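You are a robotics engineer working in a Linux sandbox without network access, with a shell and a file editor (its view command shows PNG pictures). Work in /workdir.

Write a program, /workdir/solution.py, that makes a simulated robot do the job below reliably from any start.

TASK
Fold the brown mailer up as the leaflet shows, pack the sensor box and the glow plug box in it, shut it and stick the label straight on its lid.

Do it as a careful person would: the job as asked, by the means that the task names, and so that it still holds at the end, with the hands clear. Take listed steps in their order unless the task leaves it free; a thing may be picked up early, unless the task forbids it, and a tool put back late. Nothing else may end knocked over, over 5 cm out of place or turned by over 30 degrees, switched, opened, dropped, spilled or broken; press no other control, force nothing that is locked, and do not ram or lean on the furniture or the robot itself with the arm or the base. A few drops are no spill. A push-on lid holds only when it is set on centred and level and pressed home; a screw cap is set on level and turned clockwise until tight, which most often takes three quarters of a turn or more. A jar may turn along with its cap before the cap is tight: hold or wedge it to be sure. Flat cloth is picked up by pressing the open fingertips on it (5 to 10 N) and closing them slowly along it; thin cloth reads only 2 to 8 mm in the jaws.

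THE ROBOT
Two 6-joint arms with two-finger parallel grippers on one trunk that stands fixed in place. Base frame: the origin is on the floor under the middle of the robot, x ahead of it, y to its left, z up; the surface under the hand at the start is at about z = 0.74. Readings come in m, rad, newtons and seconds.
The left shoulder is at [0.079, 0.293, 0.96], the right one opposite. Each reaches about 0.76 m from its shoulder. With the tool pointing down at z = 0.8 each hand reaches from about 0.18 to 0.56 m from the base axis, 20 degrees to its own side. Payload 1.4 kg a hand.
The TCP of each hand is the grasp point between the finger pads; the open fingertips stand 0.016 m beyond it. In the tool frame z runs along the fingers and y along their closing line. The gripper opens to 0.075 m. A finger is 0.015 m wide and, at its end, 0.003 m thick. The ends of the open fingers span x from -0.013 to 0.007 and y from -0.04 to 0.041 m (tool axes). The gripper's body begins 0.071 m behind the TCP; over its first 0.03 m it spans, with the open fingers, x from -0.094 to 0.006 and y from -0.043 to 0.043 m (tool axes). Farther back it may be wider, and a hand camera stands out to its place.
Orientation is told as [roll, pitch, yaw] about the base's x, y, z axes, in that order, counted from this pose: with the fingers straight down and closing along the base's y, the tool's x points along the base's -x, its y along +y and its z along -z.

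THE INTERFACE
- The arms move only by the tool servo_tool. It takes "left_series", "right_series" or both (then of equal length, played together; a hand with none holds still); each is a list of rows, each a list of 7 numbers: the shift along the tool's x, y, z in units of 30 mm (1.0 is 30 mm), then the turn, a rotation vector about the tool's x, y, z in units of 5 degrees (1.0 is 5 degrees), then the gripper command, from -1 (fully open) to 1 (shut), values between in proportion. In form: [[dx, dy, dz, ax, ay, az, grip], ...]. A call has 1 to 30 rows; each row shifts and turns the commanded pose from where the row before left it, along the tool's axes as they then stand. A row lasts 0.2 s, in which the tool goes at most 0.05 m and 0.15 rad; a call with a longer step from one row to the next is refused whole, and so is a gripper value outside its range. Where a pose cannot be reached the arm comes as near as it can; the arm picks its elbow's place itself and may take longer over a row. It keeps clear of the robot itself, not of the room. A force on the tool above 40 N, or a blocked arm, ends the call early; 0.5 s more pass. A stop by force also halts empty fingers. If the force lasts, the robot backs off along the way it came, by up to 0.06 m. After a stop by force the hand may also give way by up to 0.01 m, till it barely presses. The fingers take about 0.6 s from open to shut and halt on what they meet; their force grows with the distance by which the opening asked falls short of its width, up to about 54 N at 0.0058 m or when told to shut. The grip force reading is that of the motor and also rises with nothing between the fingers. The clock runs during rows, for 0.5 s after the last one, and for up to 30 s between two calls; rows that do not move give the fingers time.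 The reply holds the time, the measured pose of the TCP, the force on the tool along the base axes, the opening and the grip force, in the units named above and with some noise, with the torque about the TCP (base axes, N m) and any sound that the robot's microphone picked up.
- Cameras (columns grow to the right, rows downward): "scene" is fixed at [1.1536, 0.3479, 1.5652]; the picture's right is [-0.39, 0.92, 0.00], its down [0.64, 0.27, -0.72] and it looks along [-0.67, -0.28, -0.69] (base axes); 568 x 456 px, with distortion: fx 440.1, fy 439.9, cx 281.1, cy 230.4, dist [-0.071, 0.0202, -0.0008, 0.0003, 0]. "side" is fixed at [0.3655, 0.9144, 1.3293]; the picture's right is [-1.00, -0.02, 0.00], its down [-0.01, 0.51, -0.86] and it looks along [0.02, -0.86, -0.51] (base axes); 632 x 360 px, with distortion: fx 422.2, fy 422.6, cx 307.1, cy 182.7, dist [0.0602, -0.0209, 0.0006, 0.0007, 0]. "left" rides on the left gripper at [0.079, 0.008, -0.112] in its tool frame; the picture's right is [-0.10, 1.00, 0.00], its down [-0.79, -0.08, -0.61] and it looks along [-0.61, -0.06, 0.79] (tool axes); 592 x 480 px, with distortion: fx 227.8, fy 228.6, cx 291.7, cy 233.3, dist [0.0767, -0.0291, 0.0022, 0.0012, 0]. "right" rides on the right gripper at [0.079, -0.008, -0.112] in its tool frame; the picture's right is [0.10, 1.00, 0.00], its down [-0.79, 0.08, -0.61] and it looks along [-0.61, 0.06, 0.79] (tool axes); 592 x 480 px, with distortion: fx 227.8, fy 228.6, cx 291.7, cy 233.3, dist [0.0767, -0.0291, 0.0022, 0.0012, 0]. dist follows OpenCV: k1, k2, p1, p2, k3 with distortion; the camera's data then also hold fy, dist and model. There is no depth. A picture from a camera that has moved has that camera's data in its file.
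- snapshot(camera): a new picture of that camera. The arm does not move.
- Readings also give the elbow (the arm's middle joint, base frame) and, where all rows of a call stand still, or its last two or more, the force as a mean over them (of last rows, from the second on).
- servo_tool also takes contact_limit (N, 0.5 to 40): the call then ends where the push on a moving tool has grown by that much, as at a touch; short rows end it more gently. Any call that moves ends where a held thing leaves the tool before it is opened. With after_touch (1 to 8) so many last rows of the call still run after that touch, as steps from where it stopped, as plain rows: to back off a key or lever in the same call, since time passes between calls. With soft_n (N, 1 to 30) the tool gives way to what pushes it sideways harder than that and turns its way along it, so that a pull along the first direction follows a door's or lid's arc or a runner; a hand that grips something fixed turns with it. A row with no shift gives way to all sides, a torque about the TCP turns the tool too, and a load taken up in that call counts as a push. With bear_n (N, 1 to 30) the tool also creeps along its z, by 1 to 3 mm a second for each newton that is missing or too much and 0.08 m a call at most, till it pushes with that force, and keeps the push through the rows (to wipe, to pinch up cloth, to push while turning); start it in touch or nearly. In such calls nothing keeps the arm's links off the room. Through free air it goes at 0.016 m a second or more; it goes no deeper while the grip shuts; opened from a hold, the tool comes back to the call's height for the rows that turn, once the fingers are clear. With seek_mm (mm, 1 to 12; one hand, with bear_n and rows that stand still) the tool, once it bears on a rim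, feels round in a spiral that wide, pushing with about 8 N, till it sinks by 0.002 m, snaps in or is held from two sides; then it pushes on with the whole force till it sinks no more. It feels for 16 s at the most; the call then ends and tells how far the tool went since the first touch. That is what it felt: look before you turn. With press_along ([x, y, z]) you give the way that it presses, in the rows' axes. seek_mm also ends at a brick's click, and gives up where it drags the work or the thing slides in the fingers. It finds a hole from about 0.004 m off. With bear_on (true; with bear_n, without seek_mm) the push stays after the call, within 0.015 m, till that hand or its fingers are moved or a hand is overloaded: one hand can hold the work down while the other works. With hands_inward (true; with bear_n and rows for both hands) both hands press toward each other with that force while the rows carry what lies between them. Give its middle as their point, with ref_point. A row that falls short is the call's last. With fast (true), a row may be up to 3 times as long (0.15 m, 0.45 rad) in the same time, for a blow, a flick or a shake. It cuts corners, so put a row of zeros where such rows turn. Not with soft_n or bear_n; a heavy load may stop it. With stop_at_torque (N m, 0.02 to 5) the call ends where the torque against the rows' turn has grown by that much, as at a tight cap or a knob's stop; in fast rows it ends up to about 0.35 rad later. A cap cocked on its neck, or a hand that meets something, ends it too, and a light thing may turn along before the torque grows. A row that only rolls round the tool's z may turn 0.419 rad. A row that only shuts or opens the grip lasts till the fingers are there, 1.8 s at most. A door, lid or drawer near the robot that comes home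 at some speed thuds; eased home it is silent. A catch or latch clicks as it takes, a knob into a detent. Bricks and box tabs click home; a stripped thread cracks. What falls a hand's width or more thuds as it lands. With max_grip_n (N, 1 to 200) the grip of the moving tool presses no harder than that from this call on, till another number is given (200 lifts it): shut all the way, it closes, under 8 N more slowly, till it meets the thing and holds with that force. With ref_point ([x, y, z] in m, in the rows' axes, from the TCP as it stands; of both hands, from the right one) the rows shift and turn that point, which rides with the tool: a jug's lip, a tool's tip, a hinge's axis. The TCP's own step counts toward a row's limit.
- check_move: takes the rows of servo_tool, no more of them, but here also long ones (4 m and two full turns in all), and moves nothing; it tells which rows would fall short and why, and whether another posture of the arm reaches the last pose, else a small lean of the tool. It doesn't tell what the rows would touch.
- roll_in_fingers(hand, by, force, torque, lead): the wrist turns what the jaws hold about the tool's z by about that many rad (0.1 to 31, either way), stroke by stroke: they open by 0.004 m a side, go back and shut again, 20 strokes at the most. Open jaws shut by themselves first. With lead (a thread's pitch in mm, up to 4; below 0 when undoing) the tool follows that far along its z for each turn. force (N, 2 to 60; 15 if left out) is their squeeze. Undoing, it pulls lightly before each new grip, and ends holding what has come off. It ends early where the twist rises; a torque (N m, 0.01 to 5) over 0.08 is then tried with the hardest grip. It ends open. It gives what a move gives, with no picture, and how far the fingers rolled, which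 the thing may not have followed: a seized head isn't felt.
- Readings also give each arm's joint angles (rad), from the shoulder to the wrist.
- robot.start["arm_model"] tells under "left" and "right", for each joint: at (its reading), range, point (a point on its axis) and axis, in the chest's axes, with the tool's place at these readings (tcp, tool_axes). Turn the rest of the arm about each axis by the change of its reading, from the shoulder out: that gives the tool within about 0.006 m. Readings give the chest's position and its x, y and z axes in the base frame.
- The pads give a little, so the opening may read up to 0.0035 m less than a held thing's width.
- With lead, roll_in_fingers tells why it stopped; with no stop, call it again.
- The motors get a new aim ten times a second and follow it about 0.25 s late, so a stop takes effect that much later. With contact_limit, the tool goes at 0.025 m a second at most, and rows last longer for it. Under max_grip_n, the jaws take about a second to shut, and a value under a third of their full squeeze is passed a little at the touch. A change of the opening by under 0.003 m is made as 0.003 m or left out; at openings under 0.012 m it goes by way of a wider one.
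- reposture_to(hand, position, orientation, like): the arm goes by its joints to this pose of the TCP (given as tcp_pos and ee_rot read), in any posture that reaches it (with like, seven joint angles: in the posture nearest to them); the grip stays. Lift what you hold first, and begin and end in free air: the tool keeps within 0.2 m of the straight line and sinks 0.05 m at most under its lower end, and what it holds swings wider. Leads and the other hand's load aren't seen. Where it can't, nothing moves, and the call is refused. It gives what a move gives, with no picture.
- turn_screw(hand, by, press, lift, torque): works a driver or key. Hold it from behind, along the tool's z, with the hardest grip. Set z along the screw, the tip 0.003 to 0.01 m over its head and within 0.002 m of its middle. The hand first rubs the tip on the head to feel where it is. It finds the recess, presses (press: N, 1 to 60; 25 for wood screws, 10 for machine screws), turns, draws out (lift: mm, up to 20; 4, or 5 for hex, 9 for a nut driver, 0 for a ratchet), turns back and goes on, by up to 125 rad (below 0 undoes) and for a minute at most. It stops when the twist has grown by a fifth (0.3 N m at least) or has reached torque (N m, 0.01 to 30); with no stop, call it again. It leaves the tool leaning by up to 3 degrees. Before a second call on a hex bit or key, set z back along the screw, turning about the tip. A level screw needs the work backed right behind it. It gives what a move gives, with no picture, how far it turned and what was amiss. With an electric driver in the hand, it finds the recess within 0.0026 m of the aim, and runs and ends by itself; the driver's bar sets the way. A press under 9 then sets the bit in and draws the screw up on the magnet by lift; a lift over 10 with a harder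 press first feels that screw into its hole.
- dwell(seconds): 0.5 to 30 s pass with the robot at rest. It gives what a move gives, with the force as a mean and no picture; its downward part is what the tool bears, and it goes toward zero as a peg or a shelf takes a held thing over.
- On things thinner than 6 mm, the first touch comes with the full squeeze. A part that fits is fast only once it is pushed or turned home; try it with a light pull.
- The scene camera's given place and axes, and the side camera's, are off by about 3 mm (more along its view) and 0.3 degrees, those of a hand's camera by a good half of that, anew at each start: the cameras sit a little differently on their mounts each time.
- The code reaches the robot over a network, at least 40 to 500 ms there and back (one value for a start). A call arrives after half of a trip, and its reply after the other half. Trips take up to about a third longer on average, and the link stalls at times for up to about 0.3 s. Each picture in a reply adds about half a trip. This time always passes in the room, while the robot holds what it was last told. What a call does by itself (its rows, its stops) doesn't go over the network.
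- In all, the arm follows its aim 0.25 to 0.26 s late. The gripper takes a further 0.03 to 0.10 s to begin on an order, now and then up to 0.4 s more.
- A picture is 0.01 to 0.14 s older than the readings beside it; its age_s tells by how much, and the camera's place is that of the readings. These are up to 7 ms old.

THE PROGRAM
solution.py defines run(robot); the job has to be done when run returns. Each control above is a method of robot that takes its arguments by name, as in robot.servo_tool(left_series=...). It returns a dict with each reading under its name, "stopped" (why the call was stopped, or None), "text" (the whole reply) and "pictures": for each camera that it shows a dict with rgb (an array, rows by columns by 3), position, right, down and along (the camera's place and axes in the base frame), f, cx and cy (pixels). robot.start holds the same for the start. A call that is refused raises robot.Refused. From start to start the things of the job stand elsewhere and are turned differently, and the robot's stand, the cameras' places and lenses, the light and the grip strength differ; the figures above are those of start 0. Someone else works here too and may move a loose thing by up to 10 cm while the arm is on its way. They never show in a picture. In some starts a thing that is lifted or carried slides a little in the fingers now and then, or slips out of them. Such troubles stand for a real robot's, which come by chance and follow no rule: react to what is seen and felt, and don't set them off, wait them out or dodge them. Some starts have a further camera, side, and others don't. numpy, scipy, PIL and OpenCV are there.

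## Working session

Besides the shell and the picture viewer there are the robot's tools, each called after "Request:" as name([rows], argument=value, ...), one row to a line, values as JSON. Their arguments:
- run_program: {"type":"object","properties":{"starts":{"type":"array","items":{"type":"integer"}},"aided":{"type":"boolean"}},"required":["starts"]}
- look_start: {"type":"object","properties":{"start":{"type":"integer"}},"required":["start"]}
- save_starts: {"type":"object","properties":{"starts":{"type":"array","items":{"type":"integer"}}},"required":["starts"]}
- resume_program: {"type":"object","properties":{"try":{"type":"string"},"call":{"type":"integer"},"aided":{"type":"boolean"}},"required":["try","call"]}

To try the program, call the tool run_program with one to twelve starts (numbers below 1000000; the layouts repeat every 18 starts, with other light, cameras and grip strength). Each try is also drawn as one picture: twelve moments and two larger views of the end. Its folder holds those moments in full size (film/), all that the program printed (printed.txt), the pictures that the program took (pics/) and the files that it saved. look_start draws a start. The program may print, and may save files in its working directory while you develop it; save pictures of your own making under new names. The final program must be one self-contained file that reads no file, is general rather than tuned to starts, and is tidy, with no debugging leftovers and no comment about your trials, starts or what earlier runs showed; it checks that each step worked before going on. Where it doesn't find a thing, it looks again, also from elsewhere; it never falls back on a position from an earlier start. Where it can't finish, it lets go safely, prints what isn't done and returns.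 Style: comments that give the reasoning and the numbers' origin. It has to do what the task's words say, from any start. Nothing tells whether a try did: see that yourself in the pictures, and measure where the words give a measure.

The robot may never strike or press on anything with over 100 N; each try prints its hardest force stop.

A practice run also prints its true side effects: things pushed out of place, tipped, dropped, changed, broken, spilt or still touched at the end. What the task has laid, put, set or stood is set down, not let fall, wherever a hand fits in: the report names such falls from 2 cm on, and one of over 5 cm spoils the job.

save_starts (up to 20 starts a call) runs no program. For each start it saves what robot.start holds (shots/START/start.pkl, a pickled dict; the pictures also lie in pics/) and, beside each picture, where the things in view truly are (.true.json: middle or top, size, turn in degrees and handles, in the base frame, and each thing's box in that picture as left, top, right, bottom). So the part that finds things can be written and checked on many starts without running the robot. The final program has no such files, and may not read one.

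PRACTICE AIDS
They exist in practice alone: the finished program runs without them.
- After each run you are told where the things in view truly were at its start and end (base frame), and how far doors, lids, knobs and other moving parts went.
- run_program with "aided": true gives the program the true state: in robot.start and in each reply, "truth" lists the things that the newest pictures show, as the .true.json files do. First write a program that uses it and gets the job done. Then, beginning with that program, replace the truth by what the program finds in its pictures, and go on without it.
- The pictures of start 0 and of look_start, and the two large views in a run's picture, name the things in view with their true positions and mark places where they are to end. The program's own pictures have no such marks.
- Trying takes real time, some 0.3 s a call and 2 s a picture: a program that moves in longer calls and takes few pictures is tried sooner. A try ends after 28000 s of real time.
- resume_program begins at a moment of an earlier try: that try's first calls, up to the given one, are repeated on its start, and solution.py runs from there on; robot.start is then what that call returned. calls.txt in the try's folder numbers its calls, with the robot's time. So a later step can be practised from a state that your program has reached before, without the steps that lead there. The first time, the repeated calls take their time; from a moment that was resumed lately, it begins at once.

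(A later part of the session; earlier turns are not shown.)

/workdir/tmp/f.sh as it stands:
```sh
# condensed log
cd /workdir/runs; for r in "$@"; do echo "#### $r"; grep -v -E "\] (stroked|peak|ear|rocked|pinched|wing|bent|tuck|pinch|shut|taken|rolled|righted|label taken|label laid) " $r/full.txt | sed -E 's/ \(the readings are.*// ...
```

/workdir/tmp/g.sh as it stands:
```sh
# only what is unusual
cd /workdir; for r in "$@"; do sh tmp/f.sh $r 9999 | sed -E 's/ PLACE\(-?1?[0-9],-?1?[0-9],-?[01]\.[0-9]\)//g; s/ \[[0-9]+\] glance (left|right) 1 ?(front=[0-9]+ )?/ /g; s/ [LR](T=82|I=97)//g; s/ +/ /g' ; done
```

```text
truly, at the start (base frame, m): brown mailer middle [0.444, 0.037, 0.741], turned 103.0 degrees; sensor box middle [0.489, 0.314, 0.75], turned -175.0 degrees; brown mailer inside top [0.44, 0.036, 0.743], turned 103.0 degrees; glow plug box middle [0.577, 0.424, 0.749], turned -36.0 degrees; label middle [0.518, -0.312, 0.815], turned -56.0 degrees; brown mailer left lid wing middle [0.3, -0.107, 0.741], turned to 0.0 degrees (shut 90.0, open 0.0); brown mailer lid middle [0.275, -0.003, 0.741], turned to -0.0 degrees (shut 90.0, open 0.0); brown mailer tuck flap middle [0.195, -0.022, 0.741], turned to -0.0 degrees (shut 90.0, open 0.0); brown mailer left back ear middle [0.387, -0.094, 0.741], turned to 0.0 degrees (shut 90.0, open 0.0); brown mailer back wall middle [0.359, 0.016, 0.741], turned to -0.0 degrees (shut 90.0, open 0.0); brown mailer right lid wing middle [0.251, 0.101, 0.741], turned to 0.0 degrees (shut 90.0, open 0.0); brown mailer left outer wall middle [0.473, -0.087, 0.741], turned to -0.0 degrees (shut 90.0, open 0.0); brown mailer right back ear middle [0.334, 0.127, 0.741], turned to 0.0 degrees (shut 90.0, open 0.0); brown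 mailer left wall top middle [0.482, -0.123, 0.741], turned to 0.0 degrees (shut 90.0, open 0.0); brown mailer left inner wall middle [0.49, -0.158, 0.741], turned to 0.0 degrees (shut 90.0, open 0.0); brown mailer right outer wall middle [0.415, 0.16, 0.741], turned to -0.0 degrees (shut 90.0, open 0.0)
truly, at the end (base frame, m): brown mailer middle [0.397, 0.009, 0.741], turned -53.0 degrees; label middle [0.413, -0.001, 0.808], turned -52.0 degrees; brown mailer left wall top middle [0.343, 0.081, 0.809], turned to 82.4 degrees (shut 90.0, open 0.0); brown mailer left outer wall middle [0.341, 0.084, 0.775], turned to 89.6 degrees (shut 90.0, open 0.0); label feeder middle [0.554, -0.288, 0.777], turned -56.0 degrees; brown mailer left inner wall middle [0.345, 0.078, 0.776], turned to 96.9 degrees (shut 90.0, open 0.0); brown mailer left lid wing middle [0.351, 0.074, 0.782], turned to 95.1 degrees (shut 90.0, open 0.0); brown mailer right front ear middle [0.427, -0.081, 0.774], turned to 89.5 degrees (shut 90.0, open 0.0); brown mailer right wall top middle [0.452, -0.063, 0.809], turned to 85.4 degrees (shut 90.0, open 0.0); brown mailer right outer wall middle [0.454, -0.065, 0.775], turned to 89.6 degrees (shut 90.0, open 0.0); brown mailer right inner wall middle [0.449, -0.06, 0.776], turned to 93.9 degrees (shut 90.0, open 0.0); brown mailer right lid wing middle [0.447, -0.053, 0.782], turned to 95.2 degrees (shut 90.0, open 0.0); brown mailer front wall middle [0.354, -0.023, 0.775], turned to 89.3 degrees (shut 90.0, open 0.0); brown mailer tuck flap middle [0.356, -0.022, 0.774], turned to 88.2 degrees (shut 90.0, open 0.0); brown mailer lid middle [0.398, 0.01, 0.806], turned to 91.5 degrees (shut 90.0, open 0.0); brown mailer back wall middle [0.44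, 0.041, 0.775], turned to 91.1 degrees (shut 90.0, open 0.0)
truly, parts that move: brown mailer left lid wing turns from 90 (shut) to 0 (open) degrees: 0 at the start, 0 to 161.8 on the way, 95.1 at the end; brown mailer lid turns from 90 (shut) to 0 (open) degrees: -0 at the start, -20.2 to 91.5 on the way, 91.5 at the end; brown mailer tuck flap turns from 90 (shut) to 0 (open) degrees: -0 at the start, -0 to 122.1 on the way, 88.2 at the end; brown mailer left back ear turns from 90 (shut) to 0 (open) degrees: 0 at the start, -22.6 to 143.4 on the way, 89.5 at the end; brown mailer back wall turns from 90 (shut) to 0 (open) degrees: -0 at the start, -0 to 144.6 on the way, 91.1 at the end; brown mailer right lid wing turns from 90 (shut) to 0 (open) degrees: 0 at the start, -5.2 to 161.2 on the way, 95.2 at the end; brown mailer left outer wall turns from 90 (shut) to 0 (open) degrees: -0 at the start, -0.1 to 90.4 on the way, 89.6 at the end; brown mailer right back ear turns from 90 (shut) to 0 (open) degrees: 0 at the start, -10 to 144.2 on the way, 89.5 at the end
label on lid None
label on lid [17.6  6.   0. ]
finished 993 1449.3

start 159: the program ran to its end; ended at 1324 s after 981 calls; force stops 0; side effects: none; picture: runs/084_start159/film.png
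truly, at the start (base frame, m): brown mailer middle [0.37, 0.092, 0.741], turned -111.0 degrees; sensor box middle [0.577, 0.22, 0.75], turned -171.0 degrees; brown mailer inside top [0.374, 0.091, 0.743], turned -111.0 degrees; glow plug box middle [0.314, 0.385, 0.749], turned -64.0 degrees; label middle [0.415, -0.325, 0.815], turned -85.0 degrees; brown mailer right wall top middle [0.311, -0.061, 0.741], turned to 0.0 degrees (shut 90.0, open 0.0); brown mailer right inner wall middle [0.298, -0.094, 0.741], turned to 0.0 degrees (shut 90.0, open 0.0); brown mailer right outer wall middle [0.324, -0.026, 0.741], turned to -0.0 degrees (shut 90.0, open 0.0); brown mailer right front ear middle [0.249, 0.017, 0.741], turned to -0.0 degrees (shut 90.0, open 0.0); brown mailer right back ear middle [0.41, -0.045, 0.741], turned to 0.0 degrees (shut 90.0, open 0.0); brown mailer front wall middle [0.288, 0.124, 0.741], turned to 0.0 degrees (shut 90.0, open 0.0); brown mailer left front ear middle [0.33, 0.229, 0.741], turned to -0.0 degrees (shut 90.0, open 0.0); brown mailer back wall middle [0.452, 0.061, 0.741], turned to -0.0 degrees (shut 90.0, open 0.0); brown mailer right lid wing middle [0.494, -0.069, 0.741], turned to 0.0 degrees (shut 90.0, open 0.0); brown mailer left outer wall middle [0.415, 0.211, 0.741], turned to -0.0 degrees (shut 90.0, open 0.0); brown mailer left wall top middle [0.428, 0.245, 0.741], turned to 0.0 degrees (shut 90.0, open 0.0)
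truly, at the end (base frame, m): brown mailer middle [0.416, 0.011, 0.741], turned -59.0 degrees; label middle [0.429, -0.011, 0.808], turned -61.0 degrees; label feeder middle [0.458, -0.322, 0.777], turned -85.0 degrees; brown mailer left wall top middle [0.37, 0.088, 0.809], turned to 85.0 degrees (shut 90.0, open 0.0); brown mailer left outer wall middle [0.368, 0.091, 0.775], turned to 89.6 degrees (shut 90.0, open 0.0); brown mailer left inner wall middle [0.372, 0.085, 0.776], turned to 94.4 degrees (shut 90.0, open 0.0); brown mailer left lid wing middle [0.377, 0.08, 0.782], turned to 95.2 degrees (shut 90.0, open 0.0); brown mailer right front ear middle [0.436, -0.082, 0.774], turned to 89.5 degrees (shut 90.0, open 0.0); brown mailer right wall top middle [0.463, -0.067, 0.809], turned to 82.9 degrees (shut 90.0, open 0.0); brown mailer right outer wall middle [0.464, -0.07, 0.775], turned to 89.6 degrees (shut 90.0, open 0.0); brown mailer right inner wall middle [0.461, -0.063, 0.776], turned to 96.5 degrees (shut 90.0, open 0.0); brown mailer right lid wing middle [0.459, -0.057, 0.782], turned to 94.7 degrees (shut 90.0, open 0.0); brown mailer lid middle [0.417, 0.011, 0.806], turned to 91.4 degrees (shut 90.0, open 0.0); brown mailer front wall middle [0.37, -0.017, 0.775], turned to 89.3 degrees (shut 90.0, open 0.0); brown mailer tuck flap middle [0.372, -0.016, 0.774], turned to 88.2 degrees (shut 90.0, open 0.0); brown mailer back wall middle [0.462, 0.038, 0.775], turned to 91.1 degrees (shut 90.0, open 0.0)
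truly, parts that move: brown mailer right wall top turns from 90 (shut) to 0 (open) degrees: 0 at the start, -2.7 to 98.7 on the way, 82.9 at the end; brown mailer right inner wall turns from 90 (shut) to 0 (open) degrees: 0 at the start, 0 to 107.2 on the way, 96.5 at the end; brown mailer right outer wall turns from 90 (shut) to 0 (open) degrees: -0 at the start, -0.4 to 90.4 on the way, 89.6 at the end; brown mailer right front ear turns from 90 (shut) to 0 (open) degrees: -0 at the start, -47.2 to 144.6 on the way, 89.5 at the end; brown mailer right back ear turns from 90 (shut) to 0 (open) degrees: 0 at the start, -29 to 142.4 on the way, 89.5 at the end; brown mailer front wall turns from 90 (shut) to 0 (open) degrees: 0 at the start, 0 to 151.8 on the way, 89.3 at the end; brown mailer left front ear turns from 90 (shut) to 0 (open) degrees: -0 at the start, -47.2 to 143.2 on the way, 89.5 at the end; brown mailer back wall turns from 90 (shut) to 0 (open) degrees: -0 at the start, -0 to 147.4 on the way, 91.1 at the end
label on lid None
label on lid [24.8 -1.4 -0.9]
finished 981 1324.3

start 172: the program ran to its end; ended at 1362 s after 1002 calls; force stops 0; side effects: none; picture: runs/084_start172/film.png
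truly, at the start (base frame, m): brown mailer middle [0.285, -0.061, 0.741], turned -148.0 degrees; sensor box middle [0.282, 0.24, 0.75], turned 53.0 degrees; brown mailer inside top [0.287, -0.064, 0.743], turned -148.0 degrees; glow plug box middle [0.355, 0.123, 0.749], turned -44.0 degrees; label middle [0.313, -0.495, 0.815], turned -87.0 degrees; brown mailer left front ear middle [0.337, 0.072, 0.741], turned to -0.0 degrees (shut 90.0, open 0.0); brown mailer lid middle [0.377, -0.208, 0.741], turned to -0.0 degrees (shut 90.0, open 0.0); brown mailer right lid wing middle [0.286, -0.264, 0.741], turned to 0.0 degrees (shut 90.0, open 0.0); brown mailer back wall middle [0.332, -0.135, 0.741], turned to -0.0 degrees (shut 90.0, open 0.0); brown mailer right back ear middle [0.234, -0.194, 0.741], turned to 0.0 degrees (shut 90.0, open 0.0); brown mailer left outer wall middle [0.393, 0.006, 0.741], turned to -0.0 degrees (shut 90.0, open 0.0); brown mailer tuck flap middle [0.42, -0.278, 0.741], turned to -0.0 degrees (shut 90.0, open 0.0); brown mailer front wall middle [0.239, 0.013, 0.741], turned to 0.0 degrees (shut 90.0, open 0.0); brown mailer left wall top middle [0.424, 0.026, 0.741], turned to 0.0 degrees (shut 90.0, open 0.0); brown mailer left inner wall middle [0.455, 0.045, 0.741], turned to 0.0 degrees (shut 90.0, open 0.0); brown mailer left lid wing middle [0.467, -0.152, 0.741], turned to 0.0 degrees (shut 90.0, open 0.0)
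truly, at the end (base frame, m): brown mailer middle [0.397, 0.017, 0.741], turned -46.0 degrees; label middle [0.416, 0.005, 0.808], turned -45.0 degrees; label feeder middle [0.356, -0.492, 0.777], turned -87.0 degrees; brown mailer left wall top middle [0.334, 0.082, 0.809], turned to 84.0 degrees (shut 90.0, open 0.0); brown mailer left outer wall middle [0.332, 0.084, 0.775], turned to 89.6 degrees (shut 90.0, open 0.0); brown mailer left inner wall middle [0.337, 0.079, 0.776], turned to 95.4 degrees (shut 90.0, open 0.0); brown mailer left lid wing middle [0.343, 0.076, 0.782], turned to 95.1 degrees (shut 90.0, open 0.0); brown mailer right front ear middle [0.439, -0.068, 0.774], turned to 89.5 degrees (shut 90.0, open 0.0); brown mailer right wall top middle [0.46, -0.047, 0.809], turned to 83.6 degrees (shut 90.0, open 0.0); brown mailer front wall middle [0.358, -0.021, 0.775], turned to 89.3 degrees (shut 90.0, open 0.0); brown mailer back wall middle [0.435, 0.055, 0.775], turned to 91.1 degrees (shut 90.0, open 0.0); brown mailer tuck flap middle [0.361, -0.019, 0.774], turned to 88.2 degrees (shut 90.0, open 0.0); brown mailer lid middle [0.398, 0.018, 0.806], turned to 91.4 degrees (shut 90.0, open 0.0); brown mailer right outer wall middle [0.463, -0.049, 0.775], turned to 89.6 degrees (shut 90.0, open 0.0); brown mailer right inner wall middle [0.458, -0.044, 0.776], turned to 95.8 degrees (shut 90.0, open 0.0); brown mailer right lid wing middle [0.454, -0.039, 0.782], turned to 94.6 degrees (shut 90.0, open 0.0)
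truly, parts that move: brown mailer left front ear turns from 90 (shut) to 0 (open) degrees: -0 at the start, -27.9 to 144.7 on the way, 89.5 at the end; brown mailer lid turns from 90 (shut) to 0 (open) degrees: -0 at the start, -18.5 to 91.5 on the way, 91.4 at the end; brown mailer right lid wing turns from 90 (shut) to 0 (open) degrees: 0 at the start, -8.8 to 159.5 on the way, 94.6 at the end; brown mailer back wall turns from 90 (shut) to 0 (open) degrees: -0 at the start, -0 to 146.4 on the way, 91.1 at the end; brown mailer right back ear turns from 90 (shut) to 0 (open) degrees: 0 at the start, -13.2 to 145.2 on the way, 89.5 at the end; brown mailer left outer wall turns from 90 (shut) to 0 (open) degrees: -0 at the start, -0 to 90.4 on the way, 89.6 at the end; brown mailer tuck flap turns from 90 (shut) to 0 (open) degrees: -0 at the start, -0 to 122 on the way, 88.2 at the end; brown mailer front wall turns from 90 (shut) to 0 (open) degrees: 0 at the start, 0 to 147 on the way, 89.3 at the end
label on lid None
label on lid [21.6  4.   0.7]
finished 1002 1362.1

start 176: the program ran to its end; ended at 1535 s after 1021 calls; force stops 2, the hardest at 40 N; side effects: none; picture: runs/084_start176/film.png
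truly, at the start (base frame, m): brown mailer middle [0.279, 0.078, 0.741], turned -88.0 degrees; sensor box middle [0.359, 0.337, 0.75], turned -100.0 degrees; brown mailer inside top [0.283, 0.078, 0.743], turned -88.0 degrees; glow plug box middle [0.516, 0.302, 0.749], turned -65.0 degrees; label middle [0.427, -0.219, 0.815], turned -110.0 degrees; brown mailer right outer wall middle [0.283, -0.049, 0.741], turned to -0.0 degrees (shut 90.0, open 0.0); brown mailer right wall top middle [0.285, -0.086, 0.741], turned to 0.0 degrees (shut 90.0, open 0.0); brown mailer right front ear middle [0.197, -0.039, 0.741], turned to -0.0 degrees (shut 90.0, open 0.0); brown mailer right back ear middle [0.369, -0.033, 0.741], turned to 0.0 degrees (shut 90.0, open 0.0); brown mailer right inner wall middle [0.286, -0.122, 0.741], turned to 0.0 degrees (shut 90.0, open 0.0); brown mailer front wall middle [0.191, 0.074, 0.741], turned to -0.0 degrees (shut 90.0, open 0.0); brown mailer back wall middle [0.366, 0.081, 0.741], turned to -0.0 degrees (shut 90.0, open 0.0); brown mailer left wall top middle [0.272, 0.241, 0.741], turned to 0.0 degrees (shut 90.0, open 0.0); brown mailer left inner wall middle [0.271, 0.278, 0.741], turned to 0.0 degrees (shut 90.0, open 0.0); brown mailer left back ear middle [0.36, 0.195, 0.741], turned to 0.0 degrees (shut 90.0, open 0.0); brown mailer left outer wall middle [0.274, 0.205, 0.741], turned to -0.0 degrees (shut 90.0, open 0.0)
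truly, at the end (base frame, m): label middle [0.353, -0.025, 0.808], turned -86.0 degrees; label feeder middle [0.468, -0.233, 0.777], turned -110.0 degrees; brown mailer right wall top middle [0.361, -0.09, 0.809], turned to 80.6 degrees (shut 90.0, open 0.0); brown mailer left wall top middle [0.347, 0.09, 0.809], turned to 87.1 degrees (shut 90.0, open 0.0); brown mailer right outer wall middle [0.361, -0.093, 0.775], turned to 89.7 degrees (shut 90.0, open 0.0); brown mailer left outer wall middle [0.346, 0.093, 0.775], turned to 89.6 degrees (shut 90.0, open 0.0); brown mailer right inner wall middle [0.361, -0.086, 0.777], turned to 98.7 degrees (shut 90.0, open 0.0); brown mailer right lid wing middle [0.362, -0.08, 0.782], turned to 94.5 degrees (shut 90.0, open 0.0); brown mailer left inner wall middle [0.347, 0.086, 0.776], turned to 92.3 degrees (shut 90.0, open 0.0); brown mailer left lid wing middle [0.349, 0.08, 0.782], turned to 94.1 degrees (shut 90.0, open 0.0); brown mailer lid middle [0.354, 0.0, 0.806], turned to 91.5 degrees (shut 90.0, open 0.0); brown mailer front wall middle [0.3, -0.004, 0.775], turned to 89.3 degrees (shut 90.0, open 0.0); brown mailer tuck flap middle [0.303, -0.004, 0.774], turned to 88.1 degrees (shut 90.0, open 0.0); brown mailer back wall middle [0.407, 0.004, 0.775], turned to 91.1 degrees (shut 90.0, open 0.0)
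truly, parts that move: brown mailer right outer wall turns from 90 (shut) to 0 (open) degrees: -0 at the start, -0.1 to 90.4 on the way, 89.7 at the end; brown mailer right wall top turns from 90 (shut) to 0 (open) degrees: 0 at the start, -0.4 to 98.1 on the way, 80.6 at the end; brown mailer right front ear turns from 90 (shut) to 0 (open) degrees: -0 at the start, -25.5 to 149.1 on the way, 89.5 at the end; brown mailer right back ear turns from 90 (shut) to 0 (open) degrees: 0 at the start, -14.4 to 140.2 on the way, 89.5 at the end; brown mailer right inner wall turns from 90 (shut) to 0 (open) degrees: 0 at the start, 0 to 109.8 on the way, 98.7 at the end; brown mailer front wall turns from 90 (shut) to 0 (open) degrees: -0 at the start, -0 to 145.7 on the way, 89.3 at the end; brown mailer back wall turns from 90 (shut) to 0 (open) degrees: -0 at the start, -0 to 147.5 on the way, 91.1 at the end; brown mailer left wall top turns from 90 (shut) to 0 (open) degrees: 0 at the start, -0.3 to 98.4 on the way, 87.1 at the end
label on lid None
label on lid [25.4 -2.6 -1.6]
finished 1021 1534.7
```

```bash
cd /workdir && cp -r src bak/src084 2>/dev/null; ls runs | tail -15; sh tmp/g.sh 084_start153 2>/dev/null | cut -c1-400 | sed -n '/laying/,$p'
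```

```text
081_start149
082_start149
083_start149
084_start129
084_start142
084_start147
084_start148
084_start150
084_start151
084_start153
084_start155
084_start156
084_start159
084_start172
084_start176
 == laying label straight on lid [935] label (509,-293,-128) err (-7,2,0) (403,37,-109) LW=90 RW=90 laying label straight on lid: left hand cannot reach where it has to go [952] look 0.96 (416,-28,-122) lid=89 [953] PEER right [405.5 -44.8 809. ] True [957] look 0.92 label on lid None
 == laying label straight on lid to [362.5 -20. ] -100 [963] glance right 1 [973] look 0.92 (337,-19,-98) PLACE(-85,12,23.8) [978] PEER right [ 509. -293. 815.] True [982] PEER right [ 509. -293. 815.] True [986] PEER right [ 509. -293. 815.] True [990] PEER right [ 372. -350. 740.] True [994] PEER right [ 372. -176. 740.] True [999] PEER right [ 372. -524. 740.] True [1003] PEER right [ 526. -350
 == laying label straight on lid [1086] PEER right [ 509. -293. 815.] True [1090] PEER right [ 509. -293. 815.] True [1094] PEER right [ 509. -293. 815.] True [1098] PEER right [ 372. -350. 740.] True [1102] PEER right [ 372. -176. 740.] True [1106] PEER right [ 372. -524. 740.] True [1111] PEER right [ 526. -350. 740.] True [1115] PEER right [ 526. -176. 740.] True [1119] PEER right [ 526. -524. 
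 == laying label straight on lid [1189] PEER right [ 509. -293. 815.] True [1193] PEER right [ 509. -293. 815.] True [1197] PEER right [ 509. -293. 815.] True [1201] PEER right [ 372. -350. 740.] True [1205] PEER right [ 372. -176. 740.] True [1209] PEER right [ 372. -524. 740.] True [1213] PEER right [ 526. -350. 740.] True [1217] PEER right [ 526. -176. 740.] True [1221] PEER right [ 526. -524. 
 == laying label straight on lid [1286] PEER right [ 509. -293. 815.] True [1290] PEER right [ 509. -293. 815.] True [1294] PEER right [ 509. -293. 815.] True [1298] PEER right [ 372. -350. 740.] True [1302] PEER right [ 372. -176. 740.] True [1307] PEER right [ 372. -524. 740.] True [1312] PEER right [ 526. -350. 740.] True [1316] PEER right [ 526. -176. 740.] True [1320] PEER right [ 526. -524. 
#### 9999
```

```bash
cd /workdir && cat src/80_job.py
```

```text
# ------------------------------------------------------------------ the job

LATCHED = {"outer": 90, "top": 82, "inner": 97, "front ear": 90, "back ear": 90}    # a finished side wall's creases
SHUT = ("lid", "tuck", "left wing", "right wing")                                   # all square once the lid is shut
FRONT_BERTH = -0.0265              # y of the first box once it has been pushed forward


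class Step:
    """A part of the job: its words, how it is done and checked, the hardest poses that it asks
    of the hands (in the mailer's frame), and the hand and wall that hold the mailer meanwhile.
    A step that only eases later ones may be passed over when it will not succeed."""

    def __init__(self, what, act, done, clamp=None, eases=False, **aims):
        self.what, self.act, self.done, self.clamp, self.eases = what, act, done, clamp, eases
        self.tries = 5
        self.needs = [(hand, aim) for hand in aims for aim in aims[hand]]
        if clamp:
            self.needs += [(clamp[0], backed(clamp_aim(*clamp), 0.055)), (clamp[0], clamp_aim(*clamp).pushing(-HOLD_N * Z))]


class Job(Handler):
    def __init__(self, robot):
        super().__init__(robot)
        self.latched = set()    # the finished side walls
        self.laid = set()       # the boxes that have been set down in the mailer, not fallen into it
        self.closed = False     # whether the lid has been seen shut
        self.label_held = None  # the right hand's swing and flip while it holds the label
        self.pressed = False    # whether the label has been pressed on
        self.label = None       # x, y, yaw of the label on the lid, in the mailer's frame

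    # -------------------------------------------------------------- front and back wall

    def stroke(self, hand, flap):
        """Lifts a flat flap's edge off the table."""
        crease = f"{hand} {flap}" if flap == "inner" else flap
        peak = 40 - max(0, self.angle(crease))      # bent any farther, the crease grows too soft for the later folds
        self.pin(hand, stroke_aim(hand, flap, -2), 18, 0.04 * Z)
        # The jaws shut no farther than the flap is long, or the hind finger would slide onto it.
        length = EDGES[flap][2]
        self.grip(hand, (length - 0.5) / 1000, max_grip_n=200)
        # The last mm take up the pads' give: gently, unless the table's friction alone takes 8 N.
        self.grip(hand, (length - 4) / 1000, max_grip_n=13 if self.reading[hand + "_finger_force"] < 8 else 200)
        # The first degrees go slowly, so that the unloaded fingertip slides up to the edge before it rises.
        self.move(hand, self.placed([stroke_aim(hand, flap, a, length - 4, 19) for a in (-1.5, -1, -0.5, 0.5, 4, 10, 20, 30, peak)]), 0.1)
        self.trace("stroked", 90)
        self.move(hand, self.placed([stroke_aim(hand, flap, peak, 75, 10)]), max_grip_n=200)
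        self.move(hand, self.placed([stroke_aim(hand, flap, a).moved(z * Z) for a, z in ((peak, 0.008), (20, 0.04))]), 0.1)
        self.tracker.expect(crease, 12)

    def expect_wall(self, wall, angle):
        """The ears are dragged back a little as they leave the table."""
        self.tracker.expect(wall, angle)
        for side in SIDE:
            self.tracker.expect(f"{side} {wall} ear", -9, 4)

    def raise_back(self):
        self.pin("right", BACK_PIN, 16)
        self.go("left", back_aim(*BACK_START).moved(0.05 * Z))
        self.arrive("left", back_aim(*BACK_START))
        self.drive("left", self.placed([back_aim(*p) for p in BACK]), limit=12)
        self.robot.dwell(seconds=28)
        self.trace("peak", 120)
        out = [back_aim(a, 0, 50, 108, -70, lean, 70) for a, lean in ((140, 32), (115, 38), (95, 46), (78, 50))]
        self.ease("left", out + [backed(out[-1], 0.04)])
        self.let_go("right", mm(0, -40, 40))
        self.expect_wall("back", 82)
        self.tracker.expect("lid", -2, 4)

    def raise_front(self):
        self.park("right")
        self.pin("left", FRONT_PIN, way=mm(0, -35, 30))
        first = front_aim(0, 80).moved(0.005 * Z)
        self.go("right", first.moved(0.05 * Z))
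        self.arrive("right", first)
        rest = self.angle("front")
        way = [(min(rest - 6, 20), 60), (25, 57), (45, 53), (62, 50), (78, 48), (92, 48), (115, 49), (140, 50), (156, 49)]
        self.drive("right", self.placed([front_aim(*p, rest) for p in way]), limit=11, astray=0.024)
        self.robot.dwell(seconds=28)
        self.trace("peak", 80)
        self.ease("right", [front_aim(a, 46) for a in (140, 115, 95, 78)] + [backed(front_aim(78, 46), 0.03)])
        self.let_go("left", mm(0, -25, 30), mm(0, -50, 85))
        self.expect_wall("front", 87)

    # -------------------------------------------------------------- side walls

    def fold_ear(self, side, wall):
        lean, now = self.angle(wall), self.angle(f"{side} {wall} ear")
        first = ear_aim(side, wall, now, lean, 18, 26)
        self.go(side, backed(first, 0.04))
        self.arrive(side, first)
        # Beyond 90 degrees the push bends the wall outward, so the finger slides down the ear meanwhile.
        way = [ear_aim(side, wall, a, min(90, lean + 6 * (a > 0)), 4, np.interp(a, [70, 130], [26, 12]))
               for a in (now, 10, 50, 75, 100, 125, 146) if a >= now]
        self.drive(side, self.placed(way), limit=8)
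        self.trace("ear", 100)
        self.robot.dwell(seconds=8)
        out = [ear_aim(side, wall, a, lean, 4, 14) for a in (120, 95, 68)]
        self.ease(side, out + [backed(out[-1], 0.04)])
        self.tracker.expect(f"{side} {wall} ear", 86)

    def right_back_wall(self, side):
        """Pushes the back wall upright by the lid: under 85 degrees, its ear props up the side wall's top."""
        lid = self.angle("lid")
        first, last = lid_aim(side, self.angle("back"), lid, 17), lid_aim(side, 86, lid, 20)
        self.go(side, backed(first, 0.09))
        self.arrive(side, first)
        self.drive(side, self.placed([lid_aim(side, 98, lid + 7, 67)]), limit=4, tries=1)
        self.trace("righted", 0)
        self.move(side, self.placed([last, backed(last, 0.09)]), 0.1)
        self.tracker.expect("back", 86, 4)

    def roll_wall(self, side):
        sprung = self.angle(f"{side} outer") > 30
        if not self.latched:
            with suppress(Blocked):
                self.right_back_wall(side)
        first, *way = [roll_aim(side, *p) for p in (ROLL_AGAIN if sprung else ROLL_UP) + ROLL_DOWN]
        self.go(side, first.moved(0.04 * Z))
        self.arrive(side, first)
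        self.clicks = 0
        self.drive(side, self.placed(way), tries=0)
        self.trace("rolled", 0)
        self.seat_tabs(side)
        self.move(side, self.placed([side_grasp(side, 26, 32)]))
        self.release(side, 0.032, 0.075)
        stands = self.wall_stands(side)
        # Tabs that have only caught in their slots let go again later, so they are pressed home from above.
        for y in (15, -15, 0):
            if stands and self.clicks < 2:
                self.pin(side, top_aim(side, y), 22, 0.03 * Z)
                self.trace("topped", 0)
                self.let_go(side, 0.03 * Z)
                stands = self.wall_stands(side)
        if stands and self.clicks >= 2:
            self.latched.add(side)
            for part, angle in LATCHED.items():
                self.tracker.lock(f"{side} {part}", angle)
            for wall in ("front", "back"):      # held upright by their ears
                self.tracker.lock(wall, 89)

    def wall_stands(self, side):
        """Looks at a side wall that has just been let go: with its tabs out, it springs open."""
        for part in ("outer", "top", "inner"):
            self.tracker.expect(f"{side} {part}", LATCHED[part], 12 if part == "outer" and self.clicks < 2 else 4)
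        self.look()
        if self.angle(f"{side} outer") < 30:    # the finger has passed over the flap
            self.tracker.expect(f"{side} top", 0, 2)
            self.tracker.expect(f"{side} inner", 6)
        return self.angle(f"{side} outer") > 80

    def seat_tabs(self, side):
        """Pinches the wall, which slides its tabs along the floor to their slots, and works downward
        until both click. Rocking lets the outer pad slip, so that the inner one can draw them in."""
        for width in (0.0085, 0.0095, 0.009):
            self.move(side, self.placed([side_grasp(side, 36, 22)]), 0.06)
            self.grip(side, width)
            self.trace(f"pinched {self.reading[side + '_finger_force']}", 0)
            for z, lean in ((34, 44), (32, 22), (28, 40)):
                if self.clicks < 2:
                    self.move(side, self.placed([side_grasp(side, z, lean=lean).pushing(-16 * Z)]), 0.06)
                    self.trace(f"rocked {self.reading[side + '_finger_force']}", 0)
            if self.clicks >= 2:
                break

    # -------------------------------------------------------------- packing

    def pack(self, name):
        down = berth_aim(name, lean=self.take(name))
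        # Where there is room, the box stays low over the table as far as the lid and then goes round its wing.
        for step in (mm(-215, 140, 18), mm(-215, 40, 112), mm(-160, 0, 112)):
            aim = down.moved(step - down.at[1, 3] * Y)
            box = apply(self.tracker.frame @ aim.at, self.arms["left"].load[:, :3])
            if self.room_here([("left", aim)]) > 0.4 and clearance((box, 0.02), self.obstacles()) > 0 and clearance((box, 0.035), TRUNK) > 0:
                with suppress(Blocked):
                    self.bear(aim.within(self.tracker.frame))
        self.bear(self.placed([down.moved(0.085 * Z)])[0])
        self.confirm("left")
        self.lower(self.placed([backed(down, 0.068)])[0])
        self.set_in(name, down)

    def set_in(self, name, down):
        self.put_down(self.placed([down])[0], 0.008, 0.085)
        self.laid.add(name)

    def berthed(self, name):
        """Whether a box has been set down square, its ends 4 mm inside where the wings come down."""
        x, _, yaw = self.packed[name]
        return name in self.laid and abs(x) + BOXES[name][0] / 2 < 0.068 and abs(yaw) < rad(12)

    def repack(self, name):
        """Takes up a box that has fallen into the mailer or lies awry in it, and sets it down in its berth."""
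        aside = min(0, BERTHS[name][0] - self.packed[name][0]) * X
        grasp = berth_aim(name, self.packed[name], width=BOXES[name][1] + 0.012).moved(aside)
        down = berth_aim(name).moved(aside)
        walls = panel_blocks(self.tracker["mailer"], ("front", "back", "left inner", "right inner"))
        if self.comfort("left", self.placed([grasp])[0].at[None], grasp.width, walls, 0.003)[0] < -1:
            raise Failed("the fingers have no room beside it")
        self.go("left", backed(grasp, 0.085))
        for aim in (backed(grasp, 0.025), grasp):
            self.arrive("left", aim)
        self.grip("left", 0, max_grip_n=GENTLE_N)
        del self.packed[name]
        self.trace("retaken")
        self.move("left", self.placed([backed(Aim(grasp.at), 0.012), backed(down, 0.012)]), 0.06)
        self.set_in(name, down)

    def push_forward(self):
        """Spreads the jaws between the first box and the back wall, which leaves 10 mm for the tuck.

        A plain push would slide the light mailer along. A second push adds what the first fell short by."""
        short = self.packed.pop("glow plug box")[1] - FRONT_BERTH
        way = 0.036 + short * (short < 0.007)
        self.go("left", backed(spread_aim(0), 0.085))
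        self.arrive("left", spread_aim(0))
        self.move("left", self.placed([spread_aim(part) for part in np.linspace(0.2, 1, 7) * way]), 0.05)
        self.drive("left", [], limit=3, tolerance=0.0015)
        end = Aim(spread_aim(way).at, 0.03)
        self.move("left", self.placed([end, backed(end, 0.085)]), 0.1)

    # -------------------------------------------------------------- the lid

    def bend_tuck(self):
        def turning(lid, tuck, rest):
            return Aim(tuck_grasp("right", lid, tuck).at, torque=0.23 * rad(tuck - rest) * X)

        self.pinch("right", tuck_grasp("right", self.angle("lid"), self.angle("tuck"), 36), 0.075, 0.055)
        self.move("right", self.placed([turning(-14, 50, 24), turning(-22, 80, 40), turning(-28, 108, 55)]), 0.08)
        self.trace("bent", 90, 10)
        self.move("right", self.placed([turning(-20, 80, 55), turning(-14, 55, 55)]), 0.08)
        self.release("right", 0.04, 0.075)
        self.tracker.expect("lid", -4, 4)
        self.tracker.expect("tuck", 50)

    def fold_wing(self, side):
        lid, now = self.angle("lid"), rad(self.angle(f"{side} wing"))
        first = wing_aim(side, lid, WING_X + 46 * np.cos(now), 46 * np.sin(now) - 20, 56)
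        self.go(side, backed(first, 0.035))
        self.arrive(side, first)
        self.drive(side, self.placed([wing_aim(side, lid, *p) for p in WING]), limit=8)
        self.move(side, self.placed([wing_aim(side, lid, 46, 20, 21.5)]), 0.05)
        self.trace("wing", 60)
        self.robot.dwell(seconds=8)
        self.move(side, self.placed([wing_aim(side, lid, *p) for p in ((52, 40, 50), (80, 42, 56), (115, 36, 56))]), 0.1)
        self.tracker.expect(f"{side} wing", 96)

    def push_tuck(self, lid, tuck, *jaws, limit):
        """One short push on the tuck, and a look at it; returns the angle that the lid has come to."""
        self.drive("right", self.placed([tuck_aim(lid, tuck, *jaws)]), limit=limit, tries=1)
        self.tracker.loosen(0.0015, 1)
        self.tracker.expect("lid", lid, 8)
        self.tracker.expect("tuck", tuck, 8)
        if self.tracker.follow(self.views()) <= POOR_FIT:
            raise Moved("the mailer slips away")
        tip = inverse(self.tracker.frames[NAMES.index("tuck")]) @ self.tip("right")
        along = tip[1, 3] + abs(tip[1, 1]) * self.width("right") / 2
        self.trace(f"tuck {lid:.0f}/{tuck:.0f} seen {self.angle('lid'):.0f}/{self.angle('tuck'):.0f} r {along * 1000 - TUCK_Y:.0f}", 0)
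        if not TUCK_Y + 10 < along * 1000 < TUCK_END + 2:
            raise Failed("the finger slides off the tuck")
        return self.angle("lid")

    def tuck_in(self):
        lid, now = self.angle("lid"), self.angle("tuck")
        first = tuck_aim(lid, now, off=16)
        self.go("right", first.moved(0.03 * Z))
        self.arrive("right", first)
        # Both creases give under the one finger, so it has to go along with the lid as that is seen to lean.
        for tuck in np.arange(98, now, -7)[::-1]:
            lid = self.push_tuck(lid + np.interp(tuck, [70, 90], [3, 0]), tuck, limit=4)
        for least, *rest in TUCK_IN[:2]:
            lid = self.push_tuck(max(least, lid + 2), *rest, limit=7)
        if self.angle("tuck") < 103:
            raise Failed("the tuck does not bend far enough to pass inside the front wall")
        self.drive("right", self.placed([tuck_aim(*p) for p in TUCK_IN[2:]]), limit=8)
        self.trace("pinch", 90, 3)

    def shut(self):
        again = self.angle("lid") > 66 and self.angle("tuck") > 78
        if again:
            self.go("right", LID_DOWN[0].moved(0.03 * Z))
        else:
            self.pin("left", rim_aim("left"), 20, mm(-25, 0, 35))
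            self.tuck_in()
        self.move("right", self.placed(LID_DOWN), 0.05)
        home = self.behind("right")[2] > -0.002     # the finger reads 6 mm low on a shut lid, 10 mm high on one that is held up
        self.trace("shut", 90, 3)
        self.robot.dwell(seconds=28)
        self.let_go("right", 0.05 * Z)
        if not again:
            self.let_go("left", mm(-25, 0, 35))
        for crease in SHUT:
            self.tracker.expect(crease, 90, 12 if crease == "lid" else 4)
        self.look()
        # Seen along the front wall, a shut lid may read 7 degrees open; then a second pressing has to do.
        self.closed = home and self.angle("lid") > (79 if again else 85) and self.angle("tuck") > 78
        if self.closed:
            for crease in SHUT:
                self.tracker.lock(crease, 90)

    # -------------------------------------------------------------- the label

    def label_way(self):
        """The swing and flip with which the right hand can best both take the label and lay it."""
        feeder = inverse(self.things["feeder"][0])

        def score(way):
            taking = feeder @ np.array([backed(label_aim(-28, 4, 35, *way), 0.035).at, label_aim(-16, 80, 35, *way).at])
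            here = self.room_here([("right", aim) for aim in sum(label_path(*way), [])])
            there = self.comfort("right", taking, 0.03, panel_blocks(self.tracker["mailer"])).min()
            return min(1, there) + 0.4 * max(here, 0) - np.interp(abs(way[0]), [0, 30, 40], [0, 0.1, 0.45])

        return max(product((0, 15, -15, 30, -30, 40, -40), (1, -1)), key=score)

    def take_label(self):
        """Peels the label off the feeder by its overhanging end, once there is room to lay it."""
        self.park("left")
        way = self.label_way()
        self.settle([("right", aim) for aim in sum(label_path(*way), [])] + [("left", LABEL_PINS[0])])
        grasp = label_aim(-28, 4, 35, *way, 30)
        feeder = inverse(self.things["feeder"][0])
        before = backed(grasp, 0.035).within(feeder)
        self.reach("right", before)
        self.find_label()
        if gap(feeder, inverse(self.things["feeder"][0]))[0] > 0.015:
            raise Moved("the label keeps moving")
        self.come_back("right", before)
        feeder = inverse(self.things["feeder"][0])
        for aim in (backed(grasp, 0.02), grasp):
            self.move("right", [aim.within(feeder)])
            self.trim("right")
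        self.grip("right", 0)
        self.move("right", [label_aim(y, z, 35, *way).within(feeder) for y, z in ((-26, 14), (-20, 30), (-16, 50), (-16, 80))], 0.04)
        self.label_held = way
        self.trace("label taken", 0)

    def lay_label(self):
        if self.label is not None:
            raise Failed("it has stuck askew and cannot be taken off again")
        if not self.label_held:
            self.take_label()
        down, out = label_path(*self.label_held)
        self.reach("right", self.placed(down)[0])
        self.glance("right")
        self.arrive("right", down[0])
        self.move("right", self.placed(down[1:]), 0.04)
        self.label_held = None
        # The glue holds on to the lower finger, so the other hand pins the label while that is drawn out.
        self.pin("left", self.roomiest("left", LABEL_PINS), 8, mm(-15, 0, 35))
        self.move("right", self.placed(out), 0.03)
        self.let_go("left", mm(-15, 0, 35))
        self.trace("label laid", 0)
        self.press_label()

    def press_label(self):
        """Presses the label on from end to end, with the hand that has more room."""
        ways = {hand: [label_press(hand, y) for y in (27, 0, -27)] for hand in ("right", "left")}
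        hand = max(ways, key=lambda hand: min(0.7, self.room_here([(hand, aim) for aim in ways[hand]])))
        self.settle([(hand, aim) for aim in ways[hand]])
        self.park(OTHER[hand])
        self.go(hand, ways[hand][0].moved(0.03 * Z))
        for aim in self.placed(ways[hand]):
            self.press(hand, aim, 10)
            self.let_go(hand)
        self.let_go(hand, 0.05 * Z)
        self.pressed = True

    def review(self):
        """Once the lid is shut, it is searched for the label as well."""
        super().review()
        for hand in ("right", "left") if self.closed and not self.label_held else ():
            self.peer(hand, apply(self.tracker.frame, LABEL_SEAT[:3, 3]), range(90, 271, 30), (60, 78), 0.22)
            self.label = self.spot_on_mailer("label", self.look(), LABEL_SEAT[2, 3], ())
            self.trace(f"label on lid {None if self.label is None else self.label * [1e3, 1e3, 57.3]}")
            if self.label is not None or not self.pressed:
                break

    def is_labelled(self):
        return self.label is not None and abs(self.label[2]) < rad(8)

    # -------------------------------------------------------------- the order of work

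    def stages(self):
        """The leaflet's steps, in groups within which a step may be undone by a later one."""
        def over(crease, angle, carrier=None):
            """A fold is past mending, and so counts as done, once the panel that follows it is well on its way."""
            return lambda: self.angle(crease) > angle or carrier is not None and self.angle(carrier) > 50

        def edge(hand, flap):
            crease, carrier = {"front": ("front", None), "tuck": ("tuck", "back"), "inner": (f"{hand} inner", f"{hand} outer")}[flap]
            return Step(f"lifting the {crease} flap's edge", partial(self.stroke, hand, flap), over(crease, 9, carrier), eases=True,
                        **{hand: [stroke_aim(hand, flap, tilt, 75, 20) for tilt in (0, 20, 40)]})

        def side_wall(side, clamp, *more):
            steps = [edge(side, "inner")]
            for wall in ("front", "back"):
                first = ear_aim(side, wall, -13, 85, 18, 26)
                aims = [backed(first, 0.04), first, ear_aim(side, wall, 146, 88), backed(ear_aim(side, wall, 68, 88), 0.04)]
                steps.append(Step(f"folding the {side} {wall} ear", partial(self.fold_ear, side, wall),
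                                  over(f"{side} {wall} ear", 62, f"{side} outer"), clamp, **{side: aims}))
            aims = [roll_aim(side, *p) for p in (ROLL_UP + ROLL_DOWN)[::2]] + [backed(side_grasp(side, 18), 0.085), *more]
            return steps + [Step(f"rolling the {side} wall", partial(self.roll_wall, side), lambda: side in self.latched, clamp, **{side: aims})]

        def box(name):
            aims = [berth_aim(name), berth_aim(name).moved(0.085 * Z)]
            return [Step(f"packing the {name}", partial(self.pack, name), lambda: name in self.packed, left=aims),
                    Step(f"setting the {name} straight", partial(self.repack, name), partial(self.berthed, name), eases=True, left=aims)]

        def wing(side):
            return Step(f"folding the {side} wing", partial(self.fold_wing, side), over(f"{side} wing", 82, "lid"), (OTHER[side], "front"),
                        **{side: [backed(wing_aim(side, -6, 128, -20, 56), 0.035), *(wing_aim(side, -6, *p) for p in WING[1::2])]})

        clearing = [Step(f"moving the {name} out of the way", partial(self.set_aside, name), partial(self.aside, name), eases=True)
                    for name in BOXES]
        folding = [
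            [edge("left", "front")],
            [edge("left", "tuck"),
             Step("raising the back wall", self.raise_back, over("back", 70), right=[BACK_PIN.pushing(-HOLD_N * Z)],
                  left=[back_aim(*p) for p in [BACK_START] + BACK[1::2]])],
            [edge("left", "front"),
             Step("raising the front wall", self.raise_front, over("front", 72), left=[FRONT_PIN.pushing(-HOLD_N * Z)],
                  right=[front_aim(*p) for p in ((0, 80), (45, 52), (90, 37), (120, 41), (156, 46))])],
            [edge("right", "inner")],
            side_wall("left", ("right", "front"), lid_aim("left", 80, -4, 17)),
            side_wall("right", ("left", "side")),
        ]
        return [clearing + stage for stage in folding] + [
            [*box("glow plug box"),
             Step("making room for the second box", self.push_forward, lambda: self.packed["glow plug box"][1] < FRONT_BERTH + 0.003,
                  eases=True, left=[spread_aim(0), backed(spread_aim(0.036), 0.085)])],
            box("sensor box"),
            [Step("bending the tuck", self.bend_tuck, over("tuck", 36, "lid"), ("left", "front"),
                  right=[backed(tuck_grasp("right", -14, 20, 36), 0.075), tuck_grasp("right", -28, 108)]),
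             wing("right"), wing("left"),
             Step("shutting the lid", self.shut, lambda: self.closed, left=[rim_aim("left").pushing(-20 * Z)],
                  right=[tuck_aim(-3, 48, off=16).moved(0.03 * Z), *(tuck_aim(*p) for p in TUCK_IN), LID_DOWN[1]])],
            [Step("laying the label straight on the lid", self.lay_label, self.is_labelled),
             Step("pressing the label on", self.press_label, lambda: self.pressed)],
        ]

    def attempt(self, step, later):
        self.trace("== " + step.what)
        if step.needs:
            self.settle(step.needs, *later[:4])
        if step.clamp:
            self.clamp(*step.clamp)
        else:
            self.unclamp()
            for hand in set(HANDS) - {hand for hand, _ in step.needs} if step.needs else ():
                self.park(hand)
        step.act()

    @staticmethod
    def pending(stages):
        """The steps from the first undone one on."""
        return list(dropwhile(lambda step: step.eases and step.tries <= 0 or step.done(), sum(stages, [])))

    def work(self, stages):
        """Does the first step that the pictures show undone until a stage is complete; takes finished stages off the list."""
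        while stages:
            if not self.pending(stages[:1]):
                del stages[0]
                continue
            step, *later = self.pending(stages)
            if step.tries <= 0:
                raise Failed(f"{step.what} did not succeed")
            try:
                self.attempt(step, [other.needs for other in later if other.needs])
                step.tries -= 1
                self.awkward = []
            except (Failed, self.robot.Refused) as trouble:
                print(f"{step.what}: {trouble}")
                step.tries -= 0.5 if isinstance(trouble, Moved) else 1
                self.withdraw()
                if isinstance(trouble, Blocked):
                    self.awkward.append(self.tracker["mailer"][:3].copy())
                    self.park_both()
                self.tracker.loosen(0.005, 7)
            self.review()
```

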